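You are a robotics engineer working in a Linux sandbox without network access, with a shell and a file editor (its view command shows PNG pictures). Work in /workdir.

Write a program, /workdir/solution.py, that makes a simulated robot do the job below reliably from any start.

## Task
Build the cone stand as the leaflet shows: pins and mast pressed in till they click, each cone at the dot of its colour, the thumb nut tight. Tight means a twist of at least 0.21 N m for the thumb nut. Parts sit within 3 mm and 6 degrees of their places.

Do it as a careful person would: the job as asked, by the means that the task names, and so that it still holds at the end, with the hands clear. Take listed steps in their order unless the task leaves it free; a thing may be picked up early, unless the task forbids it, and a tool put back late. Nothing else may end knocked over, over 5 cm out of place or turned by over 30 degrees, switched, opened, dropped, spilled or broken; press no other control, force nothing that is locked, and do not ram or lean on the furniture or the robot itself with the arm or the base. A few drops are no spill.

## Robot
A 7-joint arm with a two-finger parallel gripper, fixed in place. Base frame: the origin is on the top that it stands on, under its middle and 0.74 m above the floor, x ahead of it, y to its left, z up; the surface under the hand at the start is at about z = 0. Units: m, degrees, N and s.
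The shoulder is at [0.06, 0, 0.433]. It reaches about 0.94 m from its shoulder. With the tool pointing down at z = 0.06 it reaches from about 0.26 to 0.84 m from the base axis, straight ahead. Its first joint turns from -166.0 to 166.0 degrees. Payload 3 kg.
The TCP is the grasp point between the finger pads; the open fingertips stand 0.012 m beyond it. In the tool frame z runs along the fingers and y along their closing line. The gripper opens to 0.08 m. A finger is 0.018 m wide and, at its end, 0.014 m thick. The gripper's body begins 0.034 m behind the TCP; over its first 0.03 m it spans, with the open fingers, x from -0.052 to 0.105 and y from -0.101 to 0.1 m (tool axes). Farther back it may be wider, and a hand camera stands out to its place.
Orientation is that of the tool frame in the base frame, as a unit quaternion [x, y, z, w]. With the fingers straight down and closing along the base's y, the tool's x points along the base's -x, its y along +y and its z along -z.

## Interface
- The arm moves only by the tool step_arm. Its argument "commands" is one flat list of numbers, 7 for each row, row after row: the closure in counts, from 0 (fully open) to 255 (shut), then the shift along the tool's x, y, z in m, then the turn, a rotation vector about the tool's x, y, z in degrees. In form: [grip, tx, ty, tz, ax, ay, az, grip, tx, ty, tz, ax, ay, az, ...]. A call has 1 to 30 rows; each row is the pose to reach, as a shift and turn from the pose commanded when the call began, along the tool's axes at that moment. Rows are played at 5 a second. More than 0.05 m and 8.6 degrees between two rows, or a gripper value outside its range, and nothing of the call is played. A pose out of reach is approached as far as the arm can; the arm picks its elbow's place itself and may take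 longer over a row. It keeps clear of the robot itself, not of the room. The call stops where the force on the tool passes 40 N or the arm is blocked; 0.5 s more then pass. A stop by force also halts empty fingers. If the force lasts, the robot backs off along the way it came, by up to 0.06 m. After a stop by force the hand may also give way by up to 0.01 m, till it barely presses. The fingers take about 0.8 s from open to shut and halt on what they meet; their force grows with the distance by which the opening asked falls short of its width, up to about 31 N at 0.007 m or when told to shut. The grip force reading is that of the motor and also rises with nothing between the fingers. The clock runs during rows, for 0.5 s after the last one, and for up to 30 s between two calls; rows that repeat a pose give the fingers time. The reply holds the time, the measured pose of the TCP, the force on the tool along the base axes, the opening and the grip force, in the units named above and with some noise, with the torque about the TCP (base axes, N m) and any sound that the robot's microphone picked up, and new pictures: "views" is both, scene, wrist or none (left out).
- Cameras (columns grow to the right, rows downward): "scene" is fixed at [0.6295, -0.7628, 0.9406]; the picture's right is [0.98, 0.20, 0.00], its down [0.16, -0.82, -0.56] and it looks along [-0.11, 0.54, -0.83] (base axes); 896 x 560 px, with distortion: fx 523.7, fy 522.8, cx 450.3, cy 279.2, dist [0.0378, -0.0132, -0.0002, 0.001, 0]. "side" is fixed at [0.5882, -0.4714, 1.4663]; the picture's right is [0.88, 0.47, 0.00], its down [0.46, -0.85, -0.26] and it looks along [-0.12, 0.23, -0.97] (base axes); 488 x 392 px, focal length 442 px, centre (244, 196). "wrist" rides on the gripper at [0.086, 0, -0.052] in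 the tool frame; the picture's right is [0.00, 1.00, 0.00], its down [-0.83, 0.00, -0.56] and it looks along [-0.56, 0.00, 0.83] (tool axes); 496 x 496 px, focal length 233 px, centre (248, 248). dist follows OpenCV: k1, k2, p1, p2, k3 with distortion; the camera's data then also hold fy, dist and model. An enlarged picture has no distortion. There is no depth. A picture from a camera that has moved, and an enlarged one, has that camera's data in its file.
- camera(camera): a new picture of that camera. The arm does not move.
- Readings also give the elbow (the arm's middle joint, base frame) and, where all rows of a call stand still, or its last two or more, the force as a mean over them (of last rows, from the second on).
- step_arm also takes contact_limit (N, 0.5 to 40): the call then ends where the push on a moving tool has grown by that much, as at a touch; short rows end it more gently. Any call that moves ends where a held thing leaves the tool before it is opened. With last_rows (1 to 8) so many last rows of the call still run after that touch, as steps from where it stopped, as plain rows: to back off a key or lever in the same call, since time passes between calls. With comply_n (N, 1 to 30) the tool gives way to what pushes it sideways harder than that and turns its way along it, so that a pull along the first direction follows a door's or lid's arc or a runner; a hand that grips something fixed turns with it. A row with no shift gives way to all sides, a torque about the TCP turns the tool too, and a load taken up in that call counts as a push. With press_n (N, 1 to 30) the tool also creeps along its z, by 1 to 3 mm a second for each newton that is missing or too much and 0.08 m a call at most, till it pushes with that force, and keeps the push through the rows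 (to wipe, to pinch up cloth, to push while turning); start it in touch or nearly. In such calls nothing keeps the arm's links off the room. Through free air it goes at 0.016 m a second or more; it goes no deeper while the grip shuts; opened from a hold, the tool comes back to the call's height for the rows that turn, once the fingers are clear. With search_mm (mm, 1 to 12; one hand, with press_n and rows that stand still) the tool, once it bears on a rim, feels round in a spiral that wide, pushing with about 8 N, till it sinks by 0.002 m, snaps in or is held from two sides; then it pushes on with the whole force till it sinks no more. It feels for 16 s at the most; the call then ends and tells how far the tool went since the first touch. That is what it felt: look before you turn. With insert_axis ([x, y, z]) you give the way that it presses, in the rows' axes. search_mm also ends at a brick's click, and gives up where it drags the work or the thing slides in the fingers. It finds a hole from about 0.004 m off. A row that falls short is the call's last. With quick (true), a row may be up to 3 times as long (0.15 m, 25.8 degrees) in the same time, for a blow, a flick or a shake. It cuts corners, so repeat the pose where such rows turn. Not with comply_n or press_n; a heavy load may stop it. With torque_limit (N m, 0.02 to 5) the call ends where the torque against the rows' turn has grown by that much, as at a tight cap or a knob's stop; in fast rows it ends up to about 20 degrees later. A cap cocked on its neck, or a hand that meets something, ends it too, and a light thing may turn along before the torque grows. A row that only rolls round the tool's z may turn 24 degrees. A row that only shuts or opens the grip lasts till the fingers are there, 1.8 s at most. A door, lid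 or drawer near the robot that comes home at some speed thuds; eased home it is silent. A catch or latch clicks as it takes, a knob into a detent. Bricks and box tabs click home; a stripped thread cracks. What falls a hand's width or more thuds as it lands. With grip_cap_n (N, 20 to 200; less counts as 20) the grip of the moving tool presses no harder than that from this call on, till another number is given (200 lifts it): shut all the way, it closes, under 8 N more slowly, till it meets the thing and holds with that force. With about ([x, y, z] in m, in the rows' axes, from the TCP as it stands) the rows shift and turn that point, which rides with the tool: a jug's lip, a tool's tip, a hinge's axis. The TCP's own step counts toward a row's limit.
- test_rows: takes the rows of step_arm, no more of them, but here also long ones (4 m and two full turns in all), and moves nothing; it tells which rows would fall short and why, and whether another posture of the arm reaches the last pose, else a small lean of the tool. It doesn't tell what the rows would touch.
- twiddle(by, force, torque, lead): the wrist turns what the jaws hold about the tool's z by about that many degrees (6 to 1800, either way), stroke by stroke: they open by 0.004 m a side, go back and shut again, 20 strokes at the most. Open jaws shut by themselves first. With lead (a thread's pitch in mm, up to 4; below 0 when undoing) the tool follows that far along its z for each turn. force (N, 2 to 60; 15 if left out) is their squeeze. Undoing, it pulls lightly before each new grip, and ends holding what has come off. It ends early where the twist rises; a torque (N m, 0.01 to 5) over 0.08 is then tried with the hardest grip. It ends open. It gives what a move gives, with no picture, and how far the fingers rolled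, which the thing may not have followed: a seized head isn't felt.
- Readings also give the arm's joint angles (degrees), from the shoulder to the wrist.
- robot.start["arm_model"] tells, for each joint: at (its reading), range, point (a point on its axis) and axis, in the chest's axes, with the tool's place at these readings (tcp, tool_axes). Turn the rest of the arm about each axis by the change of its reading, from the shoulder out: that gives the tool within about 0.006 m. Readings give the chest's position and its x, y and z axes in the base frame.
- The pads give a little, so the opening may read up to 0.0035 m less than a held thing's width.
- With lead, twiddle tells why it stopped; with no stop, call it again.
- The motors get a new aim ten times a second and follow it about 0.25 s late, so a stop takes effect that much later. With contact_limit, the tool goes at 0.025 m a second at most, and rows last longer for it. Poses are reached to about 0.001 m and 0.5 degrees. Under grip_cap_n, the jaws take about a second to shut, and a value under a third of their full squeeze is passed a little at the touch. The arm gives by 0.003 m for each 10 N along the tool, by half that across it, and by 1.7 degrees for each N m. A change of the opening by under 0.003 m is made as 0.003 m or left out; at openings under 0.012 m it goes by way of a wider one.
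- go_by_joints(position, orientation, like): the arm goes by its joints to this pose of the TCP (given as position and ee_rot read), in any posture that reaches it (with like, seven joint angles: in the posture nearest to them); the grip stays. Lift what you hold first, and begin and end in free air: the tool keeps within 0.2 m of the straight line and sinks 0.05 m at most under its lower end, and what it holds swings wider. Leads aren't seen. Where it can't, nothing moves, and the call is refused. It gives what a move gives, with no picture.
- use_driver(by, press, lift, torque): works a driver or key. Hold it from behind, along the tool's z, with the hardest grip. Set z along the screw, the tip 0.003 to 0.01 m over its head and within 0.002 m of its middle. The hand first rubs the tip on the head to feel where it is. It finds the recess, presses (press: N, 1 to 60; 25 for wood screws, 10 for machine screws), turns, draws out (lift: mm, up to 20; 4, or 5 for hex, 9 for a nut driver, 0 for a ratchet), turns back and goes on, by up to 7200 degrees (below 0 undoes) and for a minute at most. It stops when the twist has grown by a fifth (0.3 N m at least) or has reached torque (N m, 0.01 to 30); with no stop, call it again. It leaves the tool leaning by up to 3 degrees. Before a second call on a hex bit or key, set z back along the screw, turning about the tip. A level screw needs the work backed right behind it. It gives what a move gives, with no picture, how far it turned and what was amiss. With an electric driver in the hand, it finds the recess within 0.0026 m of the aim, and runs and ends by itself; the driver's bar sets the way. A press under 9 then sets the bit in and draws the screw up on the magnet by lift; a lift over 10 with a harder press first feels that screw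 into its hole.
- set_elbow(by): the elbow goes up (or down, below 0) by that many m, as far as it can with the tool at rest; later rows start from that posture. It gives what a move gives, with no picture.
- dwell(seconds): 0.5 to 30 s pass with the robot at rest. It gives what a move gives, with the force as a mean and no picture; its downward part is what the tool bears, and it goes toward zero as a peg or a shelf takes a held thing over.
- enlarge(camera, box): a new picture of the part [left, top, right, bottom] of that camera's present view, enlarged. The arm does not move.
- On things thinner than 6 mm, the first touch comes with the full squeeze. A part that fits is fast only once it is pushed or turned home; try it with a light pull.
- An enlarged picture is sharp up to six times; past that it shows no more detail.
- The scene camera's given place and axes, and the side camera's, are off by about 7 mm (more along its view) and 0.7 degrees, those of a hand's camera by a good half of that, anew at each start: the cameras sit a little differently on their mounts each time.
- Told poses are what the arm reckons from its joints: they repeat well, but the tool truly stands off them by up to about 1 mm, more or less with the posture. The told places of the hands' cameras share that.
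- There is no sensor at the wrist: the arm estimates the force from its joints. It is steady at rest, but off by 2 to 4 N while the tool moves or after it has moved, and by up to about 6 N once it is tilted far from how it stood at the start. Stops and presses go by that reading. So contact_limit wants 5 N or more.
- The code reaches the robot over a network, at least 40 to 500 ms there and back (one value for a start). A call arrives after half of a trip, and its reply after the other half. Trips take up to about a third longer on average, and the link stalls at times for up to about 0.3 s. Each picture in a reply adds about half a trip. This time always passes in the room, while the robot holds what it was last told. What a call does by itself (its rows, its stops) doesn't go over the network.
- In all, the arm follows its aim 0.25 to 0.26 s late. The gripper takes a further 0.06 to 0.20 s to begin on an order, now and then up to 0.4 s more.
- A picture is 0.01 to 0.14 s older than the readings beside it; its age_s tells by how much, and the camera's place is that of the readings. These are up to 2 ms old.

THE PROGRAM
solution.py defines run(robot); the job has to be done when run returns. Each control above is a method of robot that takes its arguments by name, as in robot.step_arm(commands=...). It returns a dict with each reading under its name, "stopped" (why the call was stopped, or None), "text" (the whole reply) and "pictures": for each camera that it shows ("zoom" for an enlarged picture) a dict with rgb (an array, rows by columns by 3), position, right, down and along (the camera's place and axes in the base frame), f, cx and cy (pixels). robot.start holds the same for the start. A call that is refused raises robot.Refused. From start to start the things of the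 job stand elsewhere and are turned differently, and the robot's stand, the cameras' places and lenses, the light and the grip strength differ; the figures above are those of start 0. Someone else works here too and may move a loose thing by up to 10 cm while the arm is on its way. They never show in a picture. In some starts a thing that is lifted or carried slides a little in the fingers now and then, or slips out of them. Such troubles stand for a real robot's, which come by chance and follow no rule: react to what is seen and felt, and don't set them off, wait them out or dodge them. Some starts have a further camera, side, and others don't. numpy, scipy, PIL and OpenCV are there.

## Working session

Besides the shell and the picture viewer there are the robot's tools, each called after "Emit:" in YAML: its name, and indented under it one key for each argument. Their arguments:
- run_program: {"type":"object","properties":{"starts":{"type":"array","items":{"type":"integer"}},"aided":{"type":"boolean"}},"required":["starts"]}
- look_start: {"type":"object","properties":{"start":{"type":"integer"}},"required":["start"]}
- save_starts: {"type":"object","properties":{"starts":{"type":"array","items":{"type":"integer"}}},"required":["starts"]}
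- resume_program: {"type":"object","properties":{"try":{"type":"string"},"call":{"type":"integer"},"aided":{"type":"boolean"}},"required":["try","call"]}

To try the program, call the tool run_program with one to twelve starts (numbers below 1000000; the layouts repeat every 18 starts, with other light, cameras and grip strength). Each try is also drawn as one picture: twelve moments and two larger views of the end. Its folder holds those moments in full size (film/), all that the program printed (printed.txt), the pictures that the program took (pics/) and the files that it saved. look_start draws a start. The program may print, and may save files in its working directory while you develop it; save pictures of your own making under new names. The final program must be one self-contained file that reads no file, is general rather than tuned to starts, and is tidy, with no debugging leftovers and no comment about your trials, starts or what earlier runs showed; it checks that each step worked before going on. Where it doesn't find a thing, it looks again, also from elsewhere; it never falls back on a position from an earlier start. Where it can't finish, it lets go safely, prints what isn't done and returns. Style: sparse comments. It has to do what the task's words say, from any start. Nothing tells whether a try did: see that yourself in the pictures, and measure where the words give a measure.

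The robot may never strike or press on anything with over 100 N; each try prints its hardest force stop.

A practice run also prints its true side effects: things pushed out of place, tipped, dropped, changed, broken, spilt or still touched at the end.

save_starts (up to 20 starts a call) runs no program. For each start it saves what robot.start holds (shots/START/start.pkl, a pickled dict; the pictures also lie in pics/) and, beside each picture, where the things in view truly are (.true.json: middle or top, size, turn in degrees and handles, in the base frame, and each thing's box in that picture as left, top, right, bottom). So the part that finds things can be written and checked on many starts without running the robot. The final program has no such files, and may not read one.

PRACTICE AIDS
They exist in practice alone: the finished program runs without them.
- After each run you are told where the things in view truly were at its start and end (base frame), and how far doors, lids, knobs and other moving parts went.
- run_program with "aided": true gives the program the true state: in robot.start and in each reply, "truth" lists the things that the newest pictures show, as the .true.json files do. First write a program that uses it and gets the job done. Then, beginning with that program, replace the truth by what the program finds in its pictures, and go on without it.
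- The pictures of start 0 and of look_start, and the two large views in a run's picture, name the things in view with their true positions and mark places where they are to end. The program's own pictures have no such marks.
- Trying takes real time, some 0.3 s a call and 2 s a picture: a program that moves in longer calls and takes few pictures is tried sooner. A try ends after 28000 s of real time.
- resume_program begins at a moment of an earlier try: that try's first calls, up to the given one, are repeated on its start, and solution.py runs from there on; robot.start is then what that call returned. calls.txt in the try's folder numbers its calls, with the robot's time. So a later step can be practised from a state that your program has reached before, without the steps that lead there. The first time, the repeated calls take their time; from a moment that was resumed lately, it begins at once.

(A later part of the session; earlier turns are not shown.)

```bash
cd /workdir && cat src/60_bench.py src/40_parts.py
```

```text
# ---------------------------------------------------------------- keeping track of the bench

KIT = [(BASE, 1), *[(cone, 1) for cone in CONES], (LEAFLET, 1), (GUIDE, 1), (SEAT, 4),
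       (FULL_RACK, 1), (WASHER, 1), (NUT, 1)]
# Spots to look at, as shares of the bench's half length and half width.
ROUNDS = [[(-0.53, 0.2), (-0.32, -0.45), (0.08, 0.2), (0.48, -0.2)],
          [(0.6, 0.15), (0.25, -0.55), (-0.2, 0.5), (-0.7, 0.55)],
          [(-0.45, -0.1), (-0.05, -0.2), (0.3, 0.3), (0.65, -0.5)]]


def unexplored(patch):
    """What to keep off at first: things anywhere on the bench, and a wall behind any far edge."""
    length, width = patch.half / MM
    walls = map(box(-2000, 2000, width - 10, 2000, 0, 2000).moved, patch.pose @ spins(180))
    return ([wall for wall in walls if wall.distance(Z) > 0.29]
            + [box(-length, length, -width, width, 0, 265).moved(patch.pose)])


def vacant(places, things):
    return [place for place in places
            if all(norm(pos(place) - pos(thing.pose)) > 0.02 for thing in things)]


class Bench:
    """What stands where, and the arm's ways among it."""

    def __init__(self, arm):
        self.arm, self.things, self.fixed = arm, [], []
        self.patch = self.held = self.in_hand = None

    def all(self, kind):
        return [thing for thing in self.things if thing.kind is kind]

    def standing(self, *without):
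        return [thing for thing in self.things
                if not thing.lost and thing not in (self.held, *without)]

    def solids(self, *without):
        return self.fixed + solids_of(self.standing(*without))

    def hiding(self, *without):
        carried = [] if self.held in (None, *without) else self.carried().solids
        return self.solids(*without) + ROBOT_STAND[:1] + carried

    def carried(self):
        self.held.pose = self.arm.tool @ self.in_hand
        return self.held

    def room(self, joints):
        load = apply(self.in_hand, self.held.kind.points) if self.held else None
        return clearance(joints, self.solids() + [TOP], self.arm.opening, load)

    def way(self, start, goal):
        wide, narrow = (Router(start, goal, self.room, margin * MM) for margin in (30, 14))
        return wide.plain() or narrow.plain() or narrow.winding()

    def travel(self, joints):
        stops = self.way(self.arm.joints, joints)
        if stops is None:
            raise Trouble('there is no free way for the arm')
        for stop in stops:
            self.arm.jump(stop)
        self.arm.play([self.arm.aim])

    def approach(self, stances):
        """Goes to the first of the stances to which there is a way."""
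        for stance in stances[:12:2]:
            if self.way(self.arm.joints, stance.joints):
                self.travel(stance.joints)
                return stance
        raise Trouble('there is no way to put it down')

    def viewpoint(self, target, height, slant):
        """An easy posture with the camera about that high over the target, or None."""
        steps = np.linspace(-0.25, 0.25, 11)
        options = np.array(list(itertools.product(steps, steps, [0], range(-60, 61, 20))))
        tools = looking_at(target, target + height * Z + slant + options[:, :3],
                           azimuth(target - SHOULDER) + options[:, 3])
        joints, cost = easy_posture(tools)
        cost += 20 * norm(options[:, :2]) + abs(options[:, 3]) / 50
        cost[(self.room(joints) < 0.05) | (norm((pos(tools) - SHOULDER)[:, :2]) < 0.3)] = np.inf
        return joints[cost.argmin()] if np.isfinite(cost.min()) else None

    def look_at(self, target, height, slant=(0, 0, 0)):
        joints = self.viewpoint(target, height, slant)
        if joints is None:
            raise Trouble('there is no place to look from')
        self.travel(joints)

    def spot(self, share):
        return apply(self.patch.pose, (*(share * self.patch.half), 0))

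    def survey(self):
        arm = self.arm
        arm.move_by(Z * max(0.42 - pos(arm.tool)[2], 0))
        replies = arm.robot.start, arm.robot.camera(camera='scene')
        scenes = [reply['pictures']['scene'] for reply in replies]
        self.patch = find_bench([View(scene, gain=View(scene).balance()) for scene in scenes])
        views = []
        for shares in ROUNDS:
            self.fixed = unexplored(self.patch)
            for share in shares:
                self.look_at(self.spot(share), 0.5)
                views.append(arm.panorama())
            missing = self.take_stock(views)
            if not missing:
                leaflet, = self.all(LEAFLET)
                self.patch.pose = max(self.patch.pose @ spins(180),
                                      key=lambda side: pos(inv(side) @ leaflet.pose)[1])
                self.fixed = [find_wall(views, self.patch, solids_of(self.things))]
                return views
        raise Trouble(f'the {missing.name} was not found')

    def take_stock(self, views):
        """Finds the kit in the views; returns the first kind that falls short."""
        arm = self.arm
        arm.gain = np.median([view.balance() for view in views], 0)
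        for view in views:
            view.gain = arm.gain
        self.things, self.patch = [], find_bench(views)
        correction = calibrate(views, guesses(BASE, views, self.patch, ROBOT_STAND[:1], 4))
        if correction is None:
            return BASE
        arm.correction = correction
        for kind, count in KIT:
            patch = Patch(self.patch.pose, self.patch.half - 0.04 * (kind is LEAFLET))
            poses = find(kind, views, patch, ROBOT_STAND[:1] + solids_of(self.things), count)
            if len(poses) < count:
                return kind
            self.things += [Thing(kind, pose) for pose in poses]
        rack, = self.all(FULL_RACK)
        rack.kind = RACK
        self.things += [Thing(kind, rack.pose @ frame((x * MM, 0, 5 * MM)))
                        for kind, x in [(MAST, 0)] + [(PIN, x) for x in RACK_HOLES]]
        return None

    def refine_camera(self, views):
        """Adds near views of the base from all round to those that the camera is set by."""
        base, = self.all(BASE)
        target, views = pos(base.pose), list(views)
        for yaw in (60, -20, -100, -180):
            yaws = azimuth(target - SHOULDER) + yaw + np.repeat([0, -20, 20], 3)
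            heights = np.tile([0.3, 0.36, 0.42], 3)[:, None]
            eyes = target + heights * (Z - 0.35 * heading(yaws))
            joints, cost = easy_posture(looking_at(target, eyes, yaws))
            usable = np.flatnonzero((cost < 5) & (self.room(joints) > 0.03))
            if len(usable):
                self.travel(joints[usable[0]])
                views.append(self.arm.panorama())
        correction = calibrate(views, [base.pose])
        if correction is not None:
            self.arm.correction = correction
        base.pose = settle(BASE, base.pose, views, self.hiding(base), 4)[0]
        return views

    def dot_colours(self, views):
        base, = self.all(BASE)
        dots = apply(base.pose, [(x * MM, DOT_Y * MM, 10 * MM) for x in BOSSES])
        votes = {colour: sum(view.shows(colour, dots) for view in views) for colour in THREADS}
        order = max(itertools.permutations(THREADS),
                    key=lambda colours: sum(votes[colour][i] for i, colour in enumerate(colours)))
        if sum(votes[colour][i] > 0 for i, colour in enumerate(order)) < 3:
            raise Trouble('the colours of the dots cannot be read')
        return order

    def riders(self, thing):
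        return [other for other in self.things if other.mounted and thing.kind is BASE]

    def with_riders(self, thing):
        if not self.riders(thing):
            return thing.kind
        kind = copy.copy(thing.kind)
        kind.shape = Assembly([thing] + self.riders(thing))
        return kind

    def shift(self, thing, pose):
        for rider in self.riders(thing):
            rider.pose = pose @ inv(thing.pose) @ rider.pose
        thing.pose, thing.lost = pose, False

    def masked(self, view):
        if self.held:
            view.hand |= view.covered(self.carried().solids)
        return view

    def refit(self, thing, span=8, detail=None):
        """Looks at a thing from where the hand is; says whether it may still be there."""
        views = [self.arm.close_up(thing.points, (span + 4) * MM if stands(thing) else 0.12)]
        if detail is not None:
            views.append(self.arm.close_up([detail], 0.05))
        kind, hiding = self.with_riders(thing), self.hiding(thing, *self.riders(thing))
        views = [view for view in map(self.masked, views)
                 if len(showing(kind.shape, thing.pose, view, hiding)[0]) > 15]
        if not views:
            return True
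        settle_within = partial(settle, kind, thing.pose, views, hiding)
        pose, score = settle_within(span)
        if score < 0.75 and norm(pos(pose) - pos(thing.pose)) > 2 * MM:
            near, near_score = settle_within(1)
            if near_score > score - 0.1:
                pose, score = near, near_score
        if score > SURE:
            self.shift(thing, pose)
        return score > (LIKELY if norm(pos(pose) - pos(thing.pose)) < 3 * MM else SURE)

    def seems_gone(self, thing, view):
        points = np.vstack([0.6 * solid.points() + 0.4 * pos(solid.pose) for solid in thing.solids])
        seen = view.sees(points, 4) & unhidden(points, view.eye, self.hiding(thing) + ROBOT_TRUNK)
        return seen.mean() > 0.5 and view.shows(thing.kind.colour, points[seen]).mean() < 0.5

    def glance(self):
        """Finds again whatever in view has left its place."""
        view = self.arm.look()
        loose = [thing for thing in self.things
                 if not (thing.mounted or thing.kind in (LEAFLET, RACK, PIN, MAST))]
        strays = [thing for thing in loose
                  if self.seems_gone(thing, view) and not self.refit(thing)]
        for thing in strays:
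            self.seek(thing)

    def seek(self, thing):
        """Looks for a thing round its last place, then all over the bench."""
        last = thing.points.mean(0) * (1, 1, 0)
        tiles = [self.spot((x, y)) for x in (-0.7, -0.25, 0.25, 0.7) for y in (-0.5, 0.5)]
        for middle in [last] + sorted(tiles, key=lambda tile: norm(tile - last)):
            views = []
            for yaw in (0, 120, 240):
                joints = self.viewpoint(middle, 0.38, 0.16 * heading(yaw))
                if joints is not None:
                    self.travel(joints)
                    views.append(self.masked(self.arm.panorama()))
            patch = Patch(frame(middle), [0.32 if thing.kind is BASE else 0.2] * 2)
            pose = self.pick_out(thing, views, patch) if views else None
            if pose is not None:
                return self.shift(thing, pose)
        raise Trouble(f'the {thing.kind.name} is nowhere to be seen')

    def pick_out(self, thing, views, patch):
        kind = thing.kind
        others = self.standing(thing, *self.riders(thing))
        known = solids_of(others) + ROBOT_STAND[:1]
        if kind is BASE:
            return next(iter(find(self.with_riders(thing), views, patch, known)), None)
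        for place in self.free_holes(thing) + self.free_seats(thing):
            if fit(kind.shape, place, views, (1, 1, 0, 0.5, 0.5, 1), hiding=known)[1] > 0.6:
                return place
        return find_fallen(kind, views, patch, others, self.patch)

    def free_seats(self, thing):
        """The places on the stand that would take this part, if it is a cone."""
        seats = [shifted(seat.pose, 4 * MM * Z) for seat in self.all(SEAT) if seat.mounted]
        cones = [other for other in self.standing(thing) if other.kind in CONES]
        return vacant(seats, cones) if thing.kind in CONES else []

    def free_holes(self, thing):
        """The places in the rack that would take this part."""
        rack, = self.all(RACK)
        holes = [rack.pose @ frame((x * MM, 0, 5 * MM))
                 for x in {PIN: RACK_HOLES, MAST: [0]}.get(thing.kind, [])]
        return vacant(holes, [other for other in self.all(thing.kind) if other is not thing])

    def check_hold(self):
        """Measures how the held thing sits between the fingers; says whether it sat still."""
        thing, tool = self.carried(), self.arm.tool
        before = thing.points
        for margin in (0.015, 0.04, 0.12):
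            view = self.arm.close_up(before, margin)
            pose, score = between_fingers(thing.kind, thing.pose, tool, view, self.hiding(thing))
            if score > SURE:
                self.in_hand = inv(tool) @ pose
                return norm(self.carried().points - before).max() < 2.5 * MM
        raise Trouble('it does not show between the fingers')


# ---------------------------------------------------------------- the parts of the kit, in mm

BOSSES, BOSS_Y, DOT_Y, SOCKET_Y = (-117, -39, 39, 117), -12, -50, 40
FOOT, SHOULDER_Z = 10, 190
RACK_HOLES = (-45, -85, -125, -165)
THREADS = ('yellow', 'green', 'red', 'blue')


class Kind:
    """What a part looks like. It is sought by its colour in its sections at the given levels.
    Period is the turn after which it looks the same again, 0 for a round part; lying is its
    tilt when it has fallen over."""

    def __init__(self, name, colour, shape, solids, levels, period=0, lying=90):
        self.name, self.colour, self.shape, self.solids = name, colour, shape, solids
        self.levels, self.period, self.lying = MM * np.array(levels), period, lying
        self.points = np.vstack([solid.points() for solid in solids])
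        self.middle = self.points.mean(0)
        self.reach = norm(self.points - self.middle).max()
        self.radius, self.height = norm(self.points[:, :2]).max(), self.points[:, 2].max()

    def looks(self, pose):
        return LYING_PIN if self is PIN and 60 < tilt_of(pose) < 120 else self.shape


class Thing:
    def __init__(self, kind, pose):
        self.kind, self.pose = kind, pose
        self.mounted = self.lost = False
        self.failed_grips = []

    @property
    def solids(self):
        return [solid.moved(self.pose) for solid in self.kind.solids]

    @property
    def points(self):
        return apply(self.pose, self.kind.points)


def solids_of(things):
    return [solid for thing in things for solid in thing.solids]


class Assembly:
    """The shape of the base with the things on it. Those that have play only hide edges."""

    def __init__(self, things):
        self.parts = [Thing(thing.kind, inv(things[0].pose) @ thing.pose) for thing in things]

    def outline(self, eye):
        edges = []
        for part in (part for part in self.parts if part.kind in (BASE, PIN, SEAT, MAST)):
            points, tangents = part.kind.shape.outline(apply(inv(part.pose), eye))
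            points, tangents = apply(part.pose, points), tangents @ rot(part.pose).T
            others = solids_of(other for other in self.parts if other is not part)
            edges.append(np.hstack([points, tangents])[unhidden(points, eye, others)])
        return np.hsplit(np.vstack(edges), 2)


def base_shape():
    shape = Shape().block(-160, 160, -60, 60, 0, 9, foot=False)
    shape.block(-13, 13, SOCKET_Y - 13, SOCKET_Y + 13, 10, 38, foot=False)
    shape.square(8.77, 38, SOCKET_Y).square(7.21, 36.5, SOCKET_Y)
    for x in BOSSES:
        shape.lathe([(16, 10), (16, 26)], (1,), x, BOSS_Y, foot=False)
        shape.ring(5.64, 26, x, BOSS_Y).ring(4.08, 24.5, x, BOSS_Y).ring(6.9, 10.15, x, DOT_Y)
    return shape


def with_pin(shape, x=0, z=0):
    return shape.lathe([(2.7, z), (4, z + 1.5), (4, z + 98.5), (2.7, z + 100)], (3,), x)


def with_mast(shape, z=0):
    shape.block(-7, 7, -7, 7, z, z + 180).block(-5, 5, -5, 5, z + 180, z + 199.5, foot=False)
    return shape.lathe([(3, z + 199.5), (3, z + 217.4), (1.9, z + 219)], (2,), foot=False)


def rack_shape(filled):
    shape = Shape(3).block(-195, 25, -28, 28, 0, 35, foot=False)
    for x in RACK_HOLES * filled:
        with_pin(shape, x, 5)
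    return with_mast(shape, 5) if filled else shape


def guide_shape():
    shape = Shape().block(-12, 12, -12, 12, 0, 20).square(5.2, 18.5)
    shape.block(-8, 8, -45, -11, 0, 9).block(-130, 130, -60, -44, 0, 9)
    for x in BOSSES:
        shape.ring(2.8, 9, x, -52)
    return shape


def cone_shape():
    shape = Shape().lathe([(24.6, 4.8), (27, 7.8), (22.4, 99), (19.5, 103)])
    return shape.lathe([(10, 103), (10, 110)], (0, 1)).ring(6.9, 110)


def leaflet_shape():
    shape = Shape()
    corners = [(-210.5, 0, 4.5), (210.5, 0, 4.5), (210.5, 148.5, 261.7), (-210.5, 148.5, 261.7)]
    for a, b in zip(corners, np.roll(corners, 1, 0)):
        shape.line(a, b)
    return shape


BASE = Kind('base', 'pale', base_shape(),
            [box(-160, 160, -60, 60, 0, 10), box(-13, 13, SOCKET_Y - 13, SOCKET_Y + 13, 10, 38)]
            + [post(16, 10, 26, x, BOSS_Y) for x in BOSSES], [8], 360)
LEAFLET = Kind('leaflet', 'pale', leaflet_shape(),
               [box(-212, 212, 0, 12, 0, 304).moved(frame(-3 * MM * Y, turn(X, -30))),
                box(-212, 212, 145, 205, 0, 240), box(-212, 212, 75, 145, 0, 120)], [10], 360)
RACK = Kind('rack', 'steel', rack_shape(False), [box(-195, 25, -28, 28, 0, 35)], [], 360)
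FULL_RACK = Kind('rack with the pins and the mast', 'steel', rack_shape(True),
                 RACK.solids + [post(5, 35, 224)] + [post(4, 35, 105, x) for x in RACK_HOLES],
                 [45, 60, 75, 90, 100, 210], 360)
PIN = Kind('pin', 'steel', with_pin(Shape(5)), [post(4, 0, 100)], [40, 55, 70, 85, 95])
# The flanks of a lying pin mirror the bench, so it looks thinner.
LYING_PIN = Shape(5).lathe([(2.2, 0), (3.1, 1.5), (3.1, 98.5), (2.2, 100)])
MAST = Kind('mast', 'steel', with_mast(Shape(8)),
            [box(-7, 7, -7, 7, 0, 180), box(-5, 5, -5, 5, 180, 199.5), post(3, 199.5, 219)],
            [50, 80, 110, 140, 170], 90)
SEAT = Kind('seat', 'pale',
            Shape().lathe([(28, 0), (28, 4)], (1,))
            .lathe([(15, 4), (15, 18), (9, 28)], (2,), foot=False).ring(4.35, 28),
            [post(28, 0, 4), post(15, 4, 20), post(12, 20, 28)], [3], lying=127)
CONES = [Kind(f'{colour} cone', colour, cone_shape(),
              [post(27, 0, 50), post(24.8, 50, 103), post(10, 103, 110)], [15, 55, 90], lying=93)
         for colour in THREADS]
GUIDE = Kind('thread guide', 'black', guide_shape(),
             [box(-12, 12, -12, 12, 0, 20), box(-8, 8, -44, -12, 0, 9),
              box(-130, 130, -60, -44, 0, 9)], [6], 360)
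UNDERSIDE = [(0, -1)] * 2
WASHER = Kind('washer', 'orange',
              Shape().lathe([(11, 0), (11, 8)], (0, 1)).ring(4.2, 8).ring(4.2, 0, faces=UNDERSIDE),
              [post(11, 0, 8)], [4])
NUT = Kind('thumb nut', 'brass',
           Shape().lathe([(13.7, 4), (13.7, 14)], (1,)).ring(3.15, 13.5)
           .ring(8.5, 0, faces=UNDERSIDE).ring(3.15, 0, faces=UNDERSIDE),
           [post(8.5, 0, 4), post(14, 4, 14)], [9])
```

```bash
cd /workdir && cat src/70_plan.py src/10_kin.py
```

```text
# ---------------------------------------------------------------- choosing grips

# A part's width where it is taken, the height that the fingertips stay above, and a cost.
GRIPS = {PIN: [(8, 66, 0), (8, 76, 0.7), (8, 54, 8), (8, 41, 12)],
         MAST: [(10, 181, 0), (14, 145, 3), (14, 100, 12), (14, 45, 18)],
         SEAT: [(30, 5, 0), (56, -10, 3)], GUIDE: [(24, 2, 0)], WASHER: [(22, 1.2, 0)],
         NUT: [(27.5, 4, 0)],
         **dict.fromkeys(CONES, [(46, 72, 0), (46, 80, 1), (48, 50, 3), (51, 25, 12), (53, 8, 18)])}
# The leans of the hand at which a part can be fitted; leaning back, the camera cannot tell
# how a rod stands.
FITTING_LEANS = {NUT: (-4, 4), SEAT: (-60, 60), PIN: (-44, 110), MAST: (-44, 110)}
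# The tilt from which a part that is let go falls back onto its foot.
RIGHTS_ITSELF = {SEAT: 60, GUIDE: 70, WASHER: 55, NUT: 40}
LEAN_COSTS = {SEAT: 0.3, MAST: 2, WASHER: 2, NUT: 2}
PLAY = 16 * MM


class Step:
    """A part, its place on a thing, what it goes onto there and how deep it engages that."""

    def __init__(self, thing, base, place, onto, depth):
        self.thing, self.base, self.onto, self.depth = thing, base, onto, depth * MM
        self.place = frame(MM * np.array(place))

    @property
    def goal(self):
        return self.base.pose @ self.place


class Hold:
    """The tool's pose in a part's frame, the part's width there, and the fingers' opening."""

    def __init__(self, cost, pose, width, play=PLAY):
        self.cost, self.pose, self.width, self.opening = cost, pose, width, width + play
        self.lean = np.degrees(np.arctan2(pose[2, 0], -pose[2, 2]))


class Stance:
    """A pose of the tool, the straight way out of it, and the posture at the end of that way."""

    def __init__(self, cost, tool, way, joints):
        self.cost, self.tool, self.way, self.joints = cost, tool, way, joints


def by_cost(options):
    return sorted(options, key=lambda option: option.cost)


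def stands(thing):
    return tilt_of(thing.pose) < 40


def holds(thing):
    kind, found = thing.kind, []
    if stands(thing):
        sides = [(90, 0), (270, 0)] if kind is GUIDE else [(0, 0)]
        slants = (-52, -42, -32, -24, -16, -8, 0, 8, 16, 24, 32, 42, 52)
    else:
        top = azimuth(rot(thing.pose)[2])
        sides = [(top, tilt_of(thing.pose)), (top + 180, -tilt_of(thing.pose))]
        slants = (-35, -27, -20, -10, 0, 10, 20, 30, 38, 45, 52)
    for (width, floor, cost), (side, tilt), slant in itertools.product(GRIPS[kind], sides, slants):
        lean = tilt + slant
        pose = frame(MM * (floor + abs(heading(lean)) @ (12, 9, 0)) * Z,
                     turn(Z, side) @ DOWN @ turn(Y, lean))
        tip = apply(thing.pose @ pose, 12 * MM * Z)
        near = thing.points[norm((thing.points - tip)[:, :2]) < 0.04]
        lift = max(near[:, 2].min() + MM - tip_height(thing.pose @ pose, 0), 0)
        cost += LEAN_COSTS.get(kind, 1) * min(lean ** 2, 45 * abs(lean)) / 400
        if kind is PIN and tilt:
            cost += slant ** 2 / 150
        if not (stands(thing) and lift > MM):
            pose = shifted(pose, lift * rot(thing.pose)[2])
            found += [Hold(cost, pose, width * MM), Hold(cost + 25, pose, width * MM, PLAY / 2)]
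    return by_cost(found)


def crowding(gap):
    return np.where(gap > 2.5 * MM, 25 * MM / np.maximum(gap, MM), np.inf)


def stretch(point):
    """How far a point lies beyond the arm's easy reach."""
    return max(norm((point - SHOULDER)[:2]) - 0.72, 0)


def stances(tools, ways, opening, load, others, supports):
    """The usable ones of the poses, the easiest first. The fingers and the load may come
    near the supports."""
    ways = np.broadcast_to(ways, pos(tools).shape)

    def usable(joints, tools, ways):
        cost, (gap, palm_gap) = awkwardness(joints), np.ones((2, len(tools)))
        for share in (0, 0.1, 0.25, 0.45, 0.7, 1):
            live = np.isfinite(cost + crowding(gap) + crowding(palm_gap))
            if not live.any():
                return []
            q = joints[live] = follow(joints[live], shifted(tools[live], share * ways[live]))
            gap[live] = np.minimum(gap[live], clearance(q, others, opening, load))
            palm_gap[live] = np.minimum(palm_gap[live], clearance(q, supports, None))
        cost = np.maximum(cost, awkwardness(joints)) + crowding(gap) + 0.3 * crowding(palm_gap)
        return [Stance(*row) for row in zip(cost, tools, ways, joints) if np.isfinite(row[0])]

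    if not len(tools):
        return []
    free = np.isfinite(crowding(hand_clearance(tools, others, opening, load))
                       + crowding(hand_clearance(tools, supports, None)))
    if not free.any():
        return []
    tools, ways = tools[free], ways[free]
    found = usable(easy_posture(tools)[0], tools, ways)
    if all(stance.cost > 8 for stance in found):
        joints = postures(tools[:, None], LAST_JOINTS)
        which = np.nonzero(awkwardness(joints) < 14)
        which = tuple(index[::len(index) // 600 + 1] for index in which)
        found += usable(joints[which], tools[which[0]], ways[which[0]])
    return by_cost(found)


def pick_stances(bench, thing, hold):
    kind, around = thing.kind, bench.solids(thing)
    beds = [solid for solid in around if solid.distance(thing.points).min() < 4 * MM]
    if stands(thing):
        tools = thing.pose @ spins(kind.period) @ hold.pose
        is_free = all(bed.top < thing.points[:, 2].min() + 5 * MM for bed in beds)
        draw = is_free * np.clip(stretch(pos(thing.pose)), 0.05, 0.12)
        backwards = 0.06 * Z - draw * unit(rot(tools)[:, :, 2] * (1, 1, 0))
    else:
        rolls = [0] if kind.period else [0, -12, 12, -22, 22]
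        tools = thing.pose @ frame(rot=turn(Z, rolls)) @ hold.pose
        if not kind.period and tilt_of(thing.pose) > 170:
            tools = thing.pose @ spins(0) @ hold.pose
        backwards = -0.075 * rot(tools)[:, :, 2]
    tools, ways = np.vstack([tools, tools]), np.vstack([0.075 * Z + 0 * backwards, backwards])

    def fingers_clear(share, balls, solids):
        return gaps(*placed_balls(shifted(tools, share * ways), balls), solids) > 0

    lifts = np.maximum(MM - tip_height(tools, hold.opening), 0)
    tools = shifted(tools, lifts[:, None] * Z)
    free = lifts < 0.12 * hold.width
    free &= fingers_clear(0, finger_balls(hold.width + 4 * MM), thing.solids)
    for share in np.arange(0, 0.7, 0.13):
        free &= fingers_clear(share, finger_balls(hold.opening), thing.solids + beds)
        free &= fingers_clear(share, finger_balls(hold.opening, TIP_CORNERS), beds)
    found = stances(tools[free], ways[free], hold.opening, apply(inv(hold.pose), kind.points),
                    [solid for solid in around if solid not in beds], [TOP] + thing.solids + beds)
    for stance in found:
        stance.cost += 30 * stretch(pos(stance.tool) + stance.way)
        for off in (inv(failed) @ stance.tool for failed in thing.failed_grips):
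            stance.cost += 8 * (norm(pos(off)) < 0.015 and norm(rotvec(rot(off))) < 18)
    return by_cost(found)


def short_of(step, hold):
    """How far above its place a part is let go: a seat slides the last bit down its pin,
    because the palm would meet the pin's end."""
    heights = np.arange(0, step.depth - 0.015, 2 * MM)
    if step.thing.kind is not SEAT or not step.onto:
        return 0
    palms = placed_balls(shifted(step.goal @ hold.pose, heights[:, None] * Z), PALM_BALLS)
    return heights[np.argmax(gaps(*palms, solids_of(step.onto)) > 4 * MM)]


def put_stances(bench, step, hold):
    kind, fall = step.thing.kind, short_of(step, hold)
    least, most = FITTING_LEANS.get(kind, (-110, 110))
    if step.onto and not least < hold.lean < most:
        return []
    found = stances(shifted(step.goal, fall * Z) @ spins(kind.period) @ hold.pose,
                    (step.depth - fall + 0.04) * Z, hold.width + PLAY,
                    apply(inv(hold.pose), kind.points), bench.solids(step.thing, *step.onto),
                    [TOP] + solids_of(step.onto))
    for stance in found:
        stance.cost += 60 * fall
    return found


def remoteness(points):
    off = abs(norm(points[..., :2]) - 0.55)
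    return 0.2 * off + np.maximum(off - 0.15, 0)


def free_spots(bench, thing, needed):
    spots = Patch(bench.patch.pose, bench.patch.half - 0.1).cells(0.05).reshape(-1, 3)
    room = np.min([solid.distance(spots) for solid in bench.solids(thing)], 0)
    return spots[np.argsort(remoteness(spots) - np.minimum(room, needed))[:12:4]]


def lay_bys(bench, thing):
    """Steps that stand a part somewhere else, from where it can be taken anew."""
    steps = [Step(thing, Thing(RACK, hole), (0, 0, 0), bench.all(RACK), 30)
             for hole in bench.free_holes(thing) if norm(pos(hole) - pos(thing.pose)) > 0.01]
    if thing.kind is not PIN:
        for spot in free_spots(bench, thing, thing.kind.radius + 0.12):
            site = Thing(thing.kind, upright(*spot, yaw_of(thing.pose)))
            steps.append(Step(thing, site, (0, 0, 0), [], 0))
    return steps


def rest_stances(bench, thing, hold):
    """Ways to lay a part on a free spot, so that it falls onto its foot or else lies still."""
    kind, load = thing.kind, apply(inv(hold.pose), thing.kind.points)

    def unrest(slant):
        tilt = abs(wrap(hold.lean - slant))
        return tilt / 20 if tilt < RIGHTS_ITSELF.get(kind, 0) else 8 + abs(tilt - kind.lying) / 2

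    spots = frame(free_spots(bench, thing, 0.18))[:, None] @ spins(15)
    for slant in sorted(range(-40, 61, 5), key=unrest):
        attitude = DOWN @ turn(Y, slant)
        points = load @ attitude.T
        tool = frame(-np.append(points.mean(0)[:2], points[:, 2].min()), attitude)
        tool = shifted(tool, max(-tip_height(tool, hold.width), 0) * Z)
        found = stances((spots @ tool).reshape(-1, 4, 4), 0.06 * Z, hold.width + PLAY, load,
                        bench.solids(thing), [TOP])
        for stance in found:
            stance.cost += unrest(slant)
        if found:
            return found
    return []


def plan(bench, thing, puts):
    """The best hold and stance in which to pick a part up; puts tells how a hold can end."""
    options = []
    for hold in holds(thing):
        if hold.cost > min([np.inf] + [option[0] for option in options]):
            break
        picks = pick_stances(bench, thing, hold)
        for put in picks and puts(hold)[:1]:
            options += [(hold.cost + put.cost + pick.cost, hold, pick) for pick in picks[:5:2]]
    for _, hold, pick in sorted(options, key=lambda option: option[0])[:12]:
        if bench.way(bench.arm.joints, pick.joints):
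            return hold, pick
    return None


def guises(thing):
    """Sets a part in turn to each pose that looks the same: a pin has no upper end."""
    yield
    if thing.kind is PIN and not stands(thing):
        thing.pose = end_over_end(PIN, thing.pose)
        yield


def choose_grip(bench, step):
    """A grip that takes the part to its place, or else to a spot for a new grip."""
    thing = step.thing
    ends = [partial(put_stances, bench, other) for other in [step] + lay_bys(bench, thing)]
    plans = (plan(bench, thing, puts)
             for puts in ends + [partial(rest_stances, bench, thing)] for _ in guises(thing))
    return next(filter(None, plans), None)


def is_reachable(bench, thing, push=0, without=()):
    """Whether a part could be taken after that push, with those other things gone."""
    bench, pushed = copy.copy(bench), Thing(thing.kind, shifted(thing.pose, push))
    bench.things = bench.standing(thing, *without)
    return any(pick_stances(bench, pushed, hold) for _ in guises(pushed) for hold in holds(pushed))


def blocker(bench, thing):
    """A loose part that has to go before this one can be taken, if that would help."""
    loose = [other for other in bench.standing(thing)
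             if other.kind in GRIPS and other.kind is not PIN and not other.mounted]
    hand = 0.9 * thing.points.mean(0) + 0.1 * Z
    loose.sort(key=lambda other: norm(other.points - hand).min())
    if is_reachable(bench, thing, without=loose[:4]):
        for count in range(1, 5):
            for group in itertools.combinations(loose[:4], count):
                if is_reachable(bench, thing, without=group):
                    return next((other for other in group if is_reachable(bench, other)), None)
    return None


def sweeps(bench, thing):
    """Stances from which the shut fingers can push a part into the open, each with the push."""
    points, around = thing.points, bench.solids(thing)
    middle, floor = points.mean(0), max(points[:, 2].min(), 0)
    walls = [solid for solid in around + ROBOT_STAND if solid.top > floor + 5 * MM]
    at_rest = min(gaps(points[None], 0 * points[:, 0], walls)[0], 0)
    height = max(floor + 3 * MM, 0 if stands(thing) else middle[2] - 8 * MM)
    leans = [frame(rot=DOWN @ turn(Y, slant) @ turn(X, roll))
             for slant in (-20, 0, 20, 35, 48) for roll in (0, -20, 20)]
    hands = (spins(15)[:, None] @ leans @ frame(-12 * MM * Z)).reshape(-1, 4, 4)
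    hands = shifted(hands, -tip_height(hands, 0)[:, None] * Z)
    bearings = azimuth(rot(thing.pose)[:, 2]) + np.arange(0, 360, 15)
    for length, way in itertools.product((0.05, 0.1, 0.17), heading(bearings)):
        path = points + np.linspace(0, length, 16)[:, None, None] * way
        if (gaps(path, 0 * points[:, 0], walls).min() < at_rest - 2 * MM
                or not bench.patch.contains(middle + length * way, 0.08)):
            continue
        line = middle - np.arange(0, 0.2, 2 * MM)[:, None] * way
        behind = line[np.argmax(norm((line[:, None] - points)[..., :2]).min(1) > 0.024)]
        starts, push = shifted(hands, behind * (1, 1, 0) + height * Z), (length + 0.02) * way
        found = stances(starts, push, 0, None, around, [TOP])
        if found and is_reachable(bench, thing, length * way):
            starts = np.array([stance.tool for stance in found[:20]])
            for stance in stances(starts, 0.07 * Z, 0, None, around, [TOP] + thing.solids)[:3]:
                yield stance, push


def barred(bench, steps):
    """The parts that would be out of reach by the time of their step."""
    poses, found = [step.thing.pose for step in steps], []
    for step in steps:
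        if not is_reachable(bench, step.thing):
            found.append(step.thing)
        step.thing.pose = step.goal
    for step, pose in zip(steps, poses):
        step.thing.pose = pose
    return found


# ---------------------------------------------------------------- the arm's kinematics and shape

SHOULDER = np.array([0.06, 0.0, 0.433])
LINKS = [(0.06, 0.433, 0), (0, 0, -90), (0, 0.316, 90), (0.0825, 0, 90),
         (-0.0825, 0.384, -90), (0, 0, 90), (0.088, 0, 90)]
FLANGE = frame((0, 0, 0.207), turn(Z, 135))
JOINT_SIGN = np.array([1, 1, 1, -1, 1, -1, 1])
JOINT_ZERO = np.array([0, 0, 0, 0, 0, 180, 45])
JOINT_LOW = np.array([-164, -99, -164, 27, -164, -33, -209])
JOINT_HIGH = np.array([164, 99, 164, 174, 164, 179, 119])
LAST_JOINTS = np.arange(JOINT_LOW[6] + 4.0, JOINT_HIGH[6], 8)
CAMERA_MOUNT = frame((0.0862, -0.0008, -0.0511), turn(Y, -34.2) @ turn(Z, 90))

# Balls (x, y, z, radius in mm) that cover each link.
LINK_BALLS = {
    2: [(0, 0, -140, 60), (0, 0, -80, 60), (40, 20, -30, 60), (82, 55, 0, 57)],
    3: [(0, 0, 0, 58), (0, 0, 55, 57), (-45, 35, 25, 58), (-82, 90, 0, 58)],
    4: [(0, 0, -240, 57), (0, 20, -190, 55), (0, 65, -140, 38), (0, 85, -95, 34),
        (0, 90, -55, 40), (0, 80, 0, 54), (0, 35, 0, 56)],
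    5: [(0, 0, 8, 54), (45, 5, 8, 54), (88, 40, 0, 50), (88, 0, 5, 52), (88, -35, 0, 48)],
    6: [(0, 0, 65, 47), (0, 0, 88, 47), (25, 50, 82, 26), (50, 25, 82, 26),
        (45, 68, 86, 21), (68, 45, 86, 21)],
}
PALM_BALLS = MM * np.array(
    [(x, y, -44, 10) for x in (-9, 9) for y in np.linspace(-91, 91, 19)]
    + [(0, y, -60, 22) for y in np.linspace(-82, 82, 11)]
    + [(0, y, -82, 26) for y in np.linspace(-80, 80, 9)]
    + [(0, y, -104, 30) for y in np.linspace(-76, 76, 7)]
    + [(x, y, z, 10) for x in (-13, 13) for y in (-93, 93) for z in (-60, -76, -92)]
    + [(0, 88, -125, 18)]
    + [(-42, y, z, 13) for y in (-9, 9) for z in (-60, -81)]
    + [(94, 0, -64, 22), (70, 0, -77, 12), (54, 0, -85, 12), (38, 0, -92, 12)])
FINGER_BALLS = [(-3, 7, 4, 7), (3, 7, 4, 7), (-3, 7, -4, 7), (3, 7, -4, 7),
                (0, 13, -16, 10), (0, 16, -28, 11)]
TIP_CORNERS = [(x, y, 11, 0) for x in (-10, 0, 10) for y in (0, 15)]


def finger_balls(opening, balls=FINGER_BALLS):
    return MM * np.array([(x, side * (y + opening / 2 / MM), z, r)
                          for side in (-1, 1) for x, y, z, r in balls])


def tip_height(tools, opening):
    """How high the lowest corner of the fingertips is."""
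    corner = np.array([9 * MM, opening / 2 + 14 * MM])
    return tools[..., 2, 3] + 12 * MM * tools[..., 2, 2] - abs(tools[..., 2, :2]) @ corner


def link_frames(joints):
    """Frames of the seven links and the tool, for any array of joint readings."""
    angles = np.radians(np.asarray(joints, float) * JOINT_SIGN + JOINT_ZERO)
    t, frames = np.eye(4), []
    for i, (a, d, alpha) in enumerate(LINKS):
        c, s = np.cos(angles[..., i]), np.sin(angles[..., i])
        spin = np.zeros(c.shape + (4, 4)) + frame((0, 0, d))
        spin[..., 0, 0], spin[..., 0, 1], spin[..., 1, 0], spin[..., 1, 1] = c, -s, s, c
        t = t @ frame((a, 0, 0), turn(X, alpha)) @ spin
        frames.append(t)
    return frames + [t @ FLANGE]


def postures(tool, last):
    """Both wrist branches that reach the tool poses with the given last joint; NaN if none."""
    shape = np.broadcast_shapes(tool.shape[:-2], np.shape(last))
    t7 = np.broadcast_to(tool @ inv(FLANGE), shape + (4, 4)).reshape(-1, 4, 4)
    q7 = np.broadcast_to(last, shape).ravel() + JOINT_ZERO[6]
    r6 = rot(t7) @ turn(Z, -q7) @ turn(X, -90)
    v = np.einsum('nij,ni->nj', r6, SHOULDER - pos(t7) + 0.088 * r6[:, :, 0])
    upper, fore = np.hypot(0.0825, 0.316), np.hypot(0.0825, 0.384)
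    cosine = (upper ** 2 + fore ** 2 - np.sum(v * v, 1)) / (2 * upper * fore)
    q4 = (np.arccos(np.clip(cosine, -1, 1)) - np.pi
          - np.arctan2(0.0825, 0.316) - np.arctan2(0.0825, 0.384))
    dx = 0.0825 - 0.0825 * np.cos(q4) - 0.316 * np.sin(q4)
    dy = 0.0825 * np.sin(q4) - 0.316 * np.cos(q4) - 0.384
    sine = v[:, 2] / dx
    first = np.arcsin(np.clip(sine, -1, 1))
    found = []
    for q5 in (first, np.where(first > 0, np.pi, -np.pi) - first):
        q6 = np.arctan2(dy, dx * np.cos(q5)) - np.arctan2(v[:, 1], v[:, 0])
        d4, d5, d6 = np.degrees([q4, q5, q6])
        r3 = (r6 @ turn(Z, -d6) @ turn(X, -90) @ turn(Z, -d5) @ turn(X, 90)
              @ turn(Z, -d4) @ turn(X, -90))
        side = np.where(r3[:, 2, 0] <= 0, 1, -1)
        q1 = np.arctan2(side * r3[:, 1, 2], side * r3[:, 0, 2])
        q2 = side * np.arccos(np.clip(r3[:, 2, 2], -1, 1))
        q3 = np.arctan2(side * r3[:, 2, 1], -side * r3[:, 2, 0])
        q = np.stack([*np.degrees([q1, q2, q3]), d4, d5, (d6 + 60) % 360 - 60, q7], -1)
        q = (q - JOINT_ZERO) * JOINT_SIGN
        q[(abs(cosine) > 1) | (abs(sine) > 1) | (joint_room(q) < 0)] = np.nan
        found.append(q.reshape(shape + (7,)))
    return np.stack(found, -2)


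def joint_room(joints):
    return np.minimum(joints - JOINT_LOW, JOINT_HIGH - joints).min(-1)


def awkwardness(joints):
    room = np.minimum(joints - JOINT_LOW, JOINT_HIGH - joints)
    near_limit = np.clip(1 - room / [25, 20, 25, 12, 25, 20, 30], 0, 1) ** 2
    cost = (joints[..., 2] / 45) ** 2 + (joints[..., 4] / 110) ** 2 + 4 * near_limit.sum(-1)
    return np.nan_to_num(cost, nan=np.inf)


def easy_posture(tools):
    """The least awkward posture for each tool pose, and its awkwardness."""
    tools = np.asarray(tools).reshape(-1, 4, 4)
    last, rows = LAST_JOINTS, np.arange(len(tools))
    for span in (7, 1, 0):
        found = postures(tools[:, None], last).reshape(len(tools), -1, 7)
        best = found[rows, awkwardness(found).argmin(1)]
        last = np.nan_to_num(best[:, 6:]) + np.linspace(-span, span, 9)
    return best, awkwardness(best)


def follow(joints, tools, rounds=5):
    """The postures that the arm glides into on its way to nearby poses; NaN where it can't."""
    q = np.nan_to_num(joints)
    for _ in range(rounds):
        frames = link_frames(q)
        miss = np.concatenate([pos(tools) - pos(frames[7]), 0.3 * np.radians(
            rotvec(rot(tools) @ np.swapaxes(rot(frames[7]), 1, 2)))], 1)
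        jac = np.stack([np.concatenate([np.cross(f[:, :3, 2], pos(frames[7]) - pos(f)),
                                        0.3 * f[:, :3, 2]], 1) for f in frames[:7]], 2) * JOINT_SIGN
        back = np.swapaxes(jac, 1, 2)
        step = back @ np.linalg.solve(jac @ back + 1e-4 * np.eye(6), miss[..., None])
        q = np.clip(q + np.clip(np.degrees(step[..., 0]), -20, 20), JOINT_LOW + 1, JOINT_HIGH - 1)
    q[(norm(miss) > MM) | np.isnan(joints).any(1)] = np.nan
    return q


def placed_balls(frames, balls):
    centres = balls[:, :3] @ np.swapaxes(rot(frames), -1, -2) + pos(frames)[..., None, :]
    return centres, balls[:, 3]


def arm_balls(joints):
    frames = link_frames(joints)
    parts = [placed_balls(frames[i], MM * np.array(b)) for i, b in LINK_BALLS.items()]
    return np.concatenate([c for c, _ in parts], -2), np.concatenate([r for _, r in parts])


class Solid:
    """A box, or a cylinder round its z, that the robot has to keep off."""

    def __init__(self, pose, half, is_round=False):
        self.pose, self.half, self.is_round = pose, np.asarray(half, float), is_round

    def moved(self, pose):
        return Solid(pose @ self.pose, self.half, self.is_round)

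    def corners(self):
        circle, square = heading(np.arange(0, 360, 30)), np.sign(heading([45, 135, 225, 315]))
        around = circle if self.is_round else square
        return apply(self.pose, np.vstack([around - Z, around + Z]) * self.half)

    @property
    def top(self):
        return self.corners()[:, 2].max()

    def points(self):
        """Points all over it, about a centimetre apart."""
        x, y, z = (np.linspace(-1, 1, int(half / (6 * MM)) + 2) for half in self.half)
        around = heading(np.arange(0, 360, 30))[:, :2] if self.is_round else itertools.product(x, y)
        return apply(self.pose, np.array([(*xy, up) for xy in around for up in z]) * self.half)

    def distance(self, points):
        d = abs((points - pos(self.pose)) @ rot(self.pose))
        if self.is_round:
            d = [np.hypot(d[..., 0], d[..., 1]) - self.half[0], d[..., 2] - self.half[2]]
        else:
            d = [d[..., i] - self.half[i] for i in range(3)]
        outside = np.sqrt(sum(np.maximum(e, 0) ** 2 for e in d))
        return outside + np.minimum(np.maximum.reduce(d), 0)


def box(x0, x1, y0, y1, z0, z1):
    low, high = MM * np.array([x0, y0, z0]), MM * np.array([x1, y1, z1])
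    return Solid(frame((low + high) / 2), (high - low) / 2)


def post(radius, z0, z1, x=0, y=0):
    return Solid(frame(MM * np.array([x, y, (z0 + z1) / 2])),
                 MM * np.array([radius, radius, (z1 - z0) / 2]), True)


def hand_outline(opening):
    """What the hand's own camera sees of the fingers and the palm."""
    y = opening / 2 / MM
    finger = [box(-9, 9, y + 1, y + 14, -8, 11), box(-10, 10, y + 3, y + 18, -16, -8),
              box(-10, 10, y + 3, y + 27, -36, -16)]
    return (finger + [solid.moved(frame(rot=turn(Z, 180))) for solid in finger]
            + [box(-20, 20, -101, 101, -62, -34)])


TOP = box(-2000, 2000, -2000, 2000, -100, 0)
ROBOT_STAND = [box(-205, 152, -132, 222, 72, 101), post(45, 100, 1500, -155, 180),
               post(115, 0, 75)]
ROBOT_TRUNK = [post(90, 100, 240, 50), post(125, 240, 500, 60)]


def gaps(centres, radii, solids, reach=0.06):
    """For each set of balls, its least distance to the solids, up to reach."""
    least = np.full(len(centres), reach)
    middle = centres.mean(1)
    size = (norm(centres - middle[:, None]) + radii).max(1)
    for solid in solids:
        near = solid.distance(middle) - size < least
        if near.any():
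            least[near] = np.minimum(least[near], (solid.distance(centres[near]) - radii).min(1))
    return least
```

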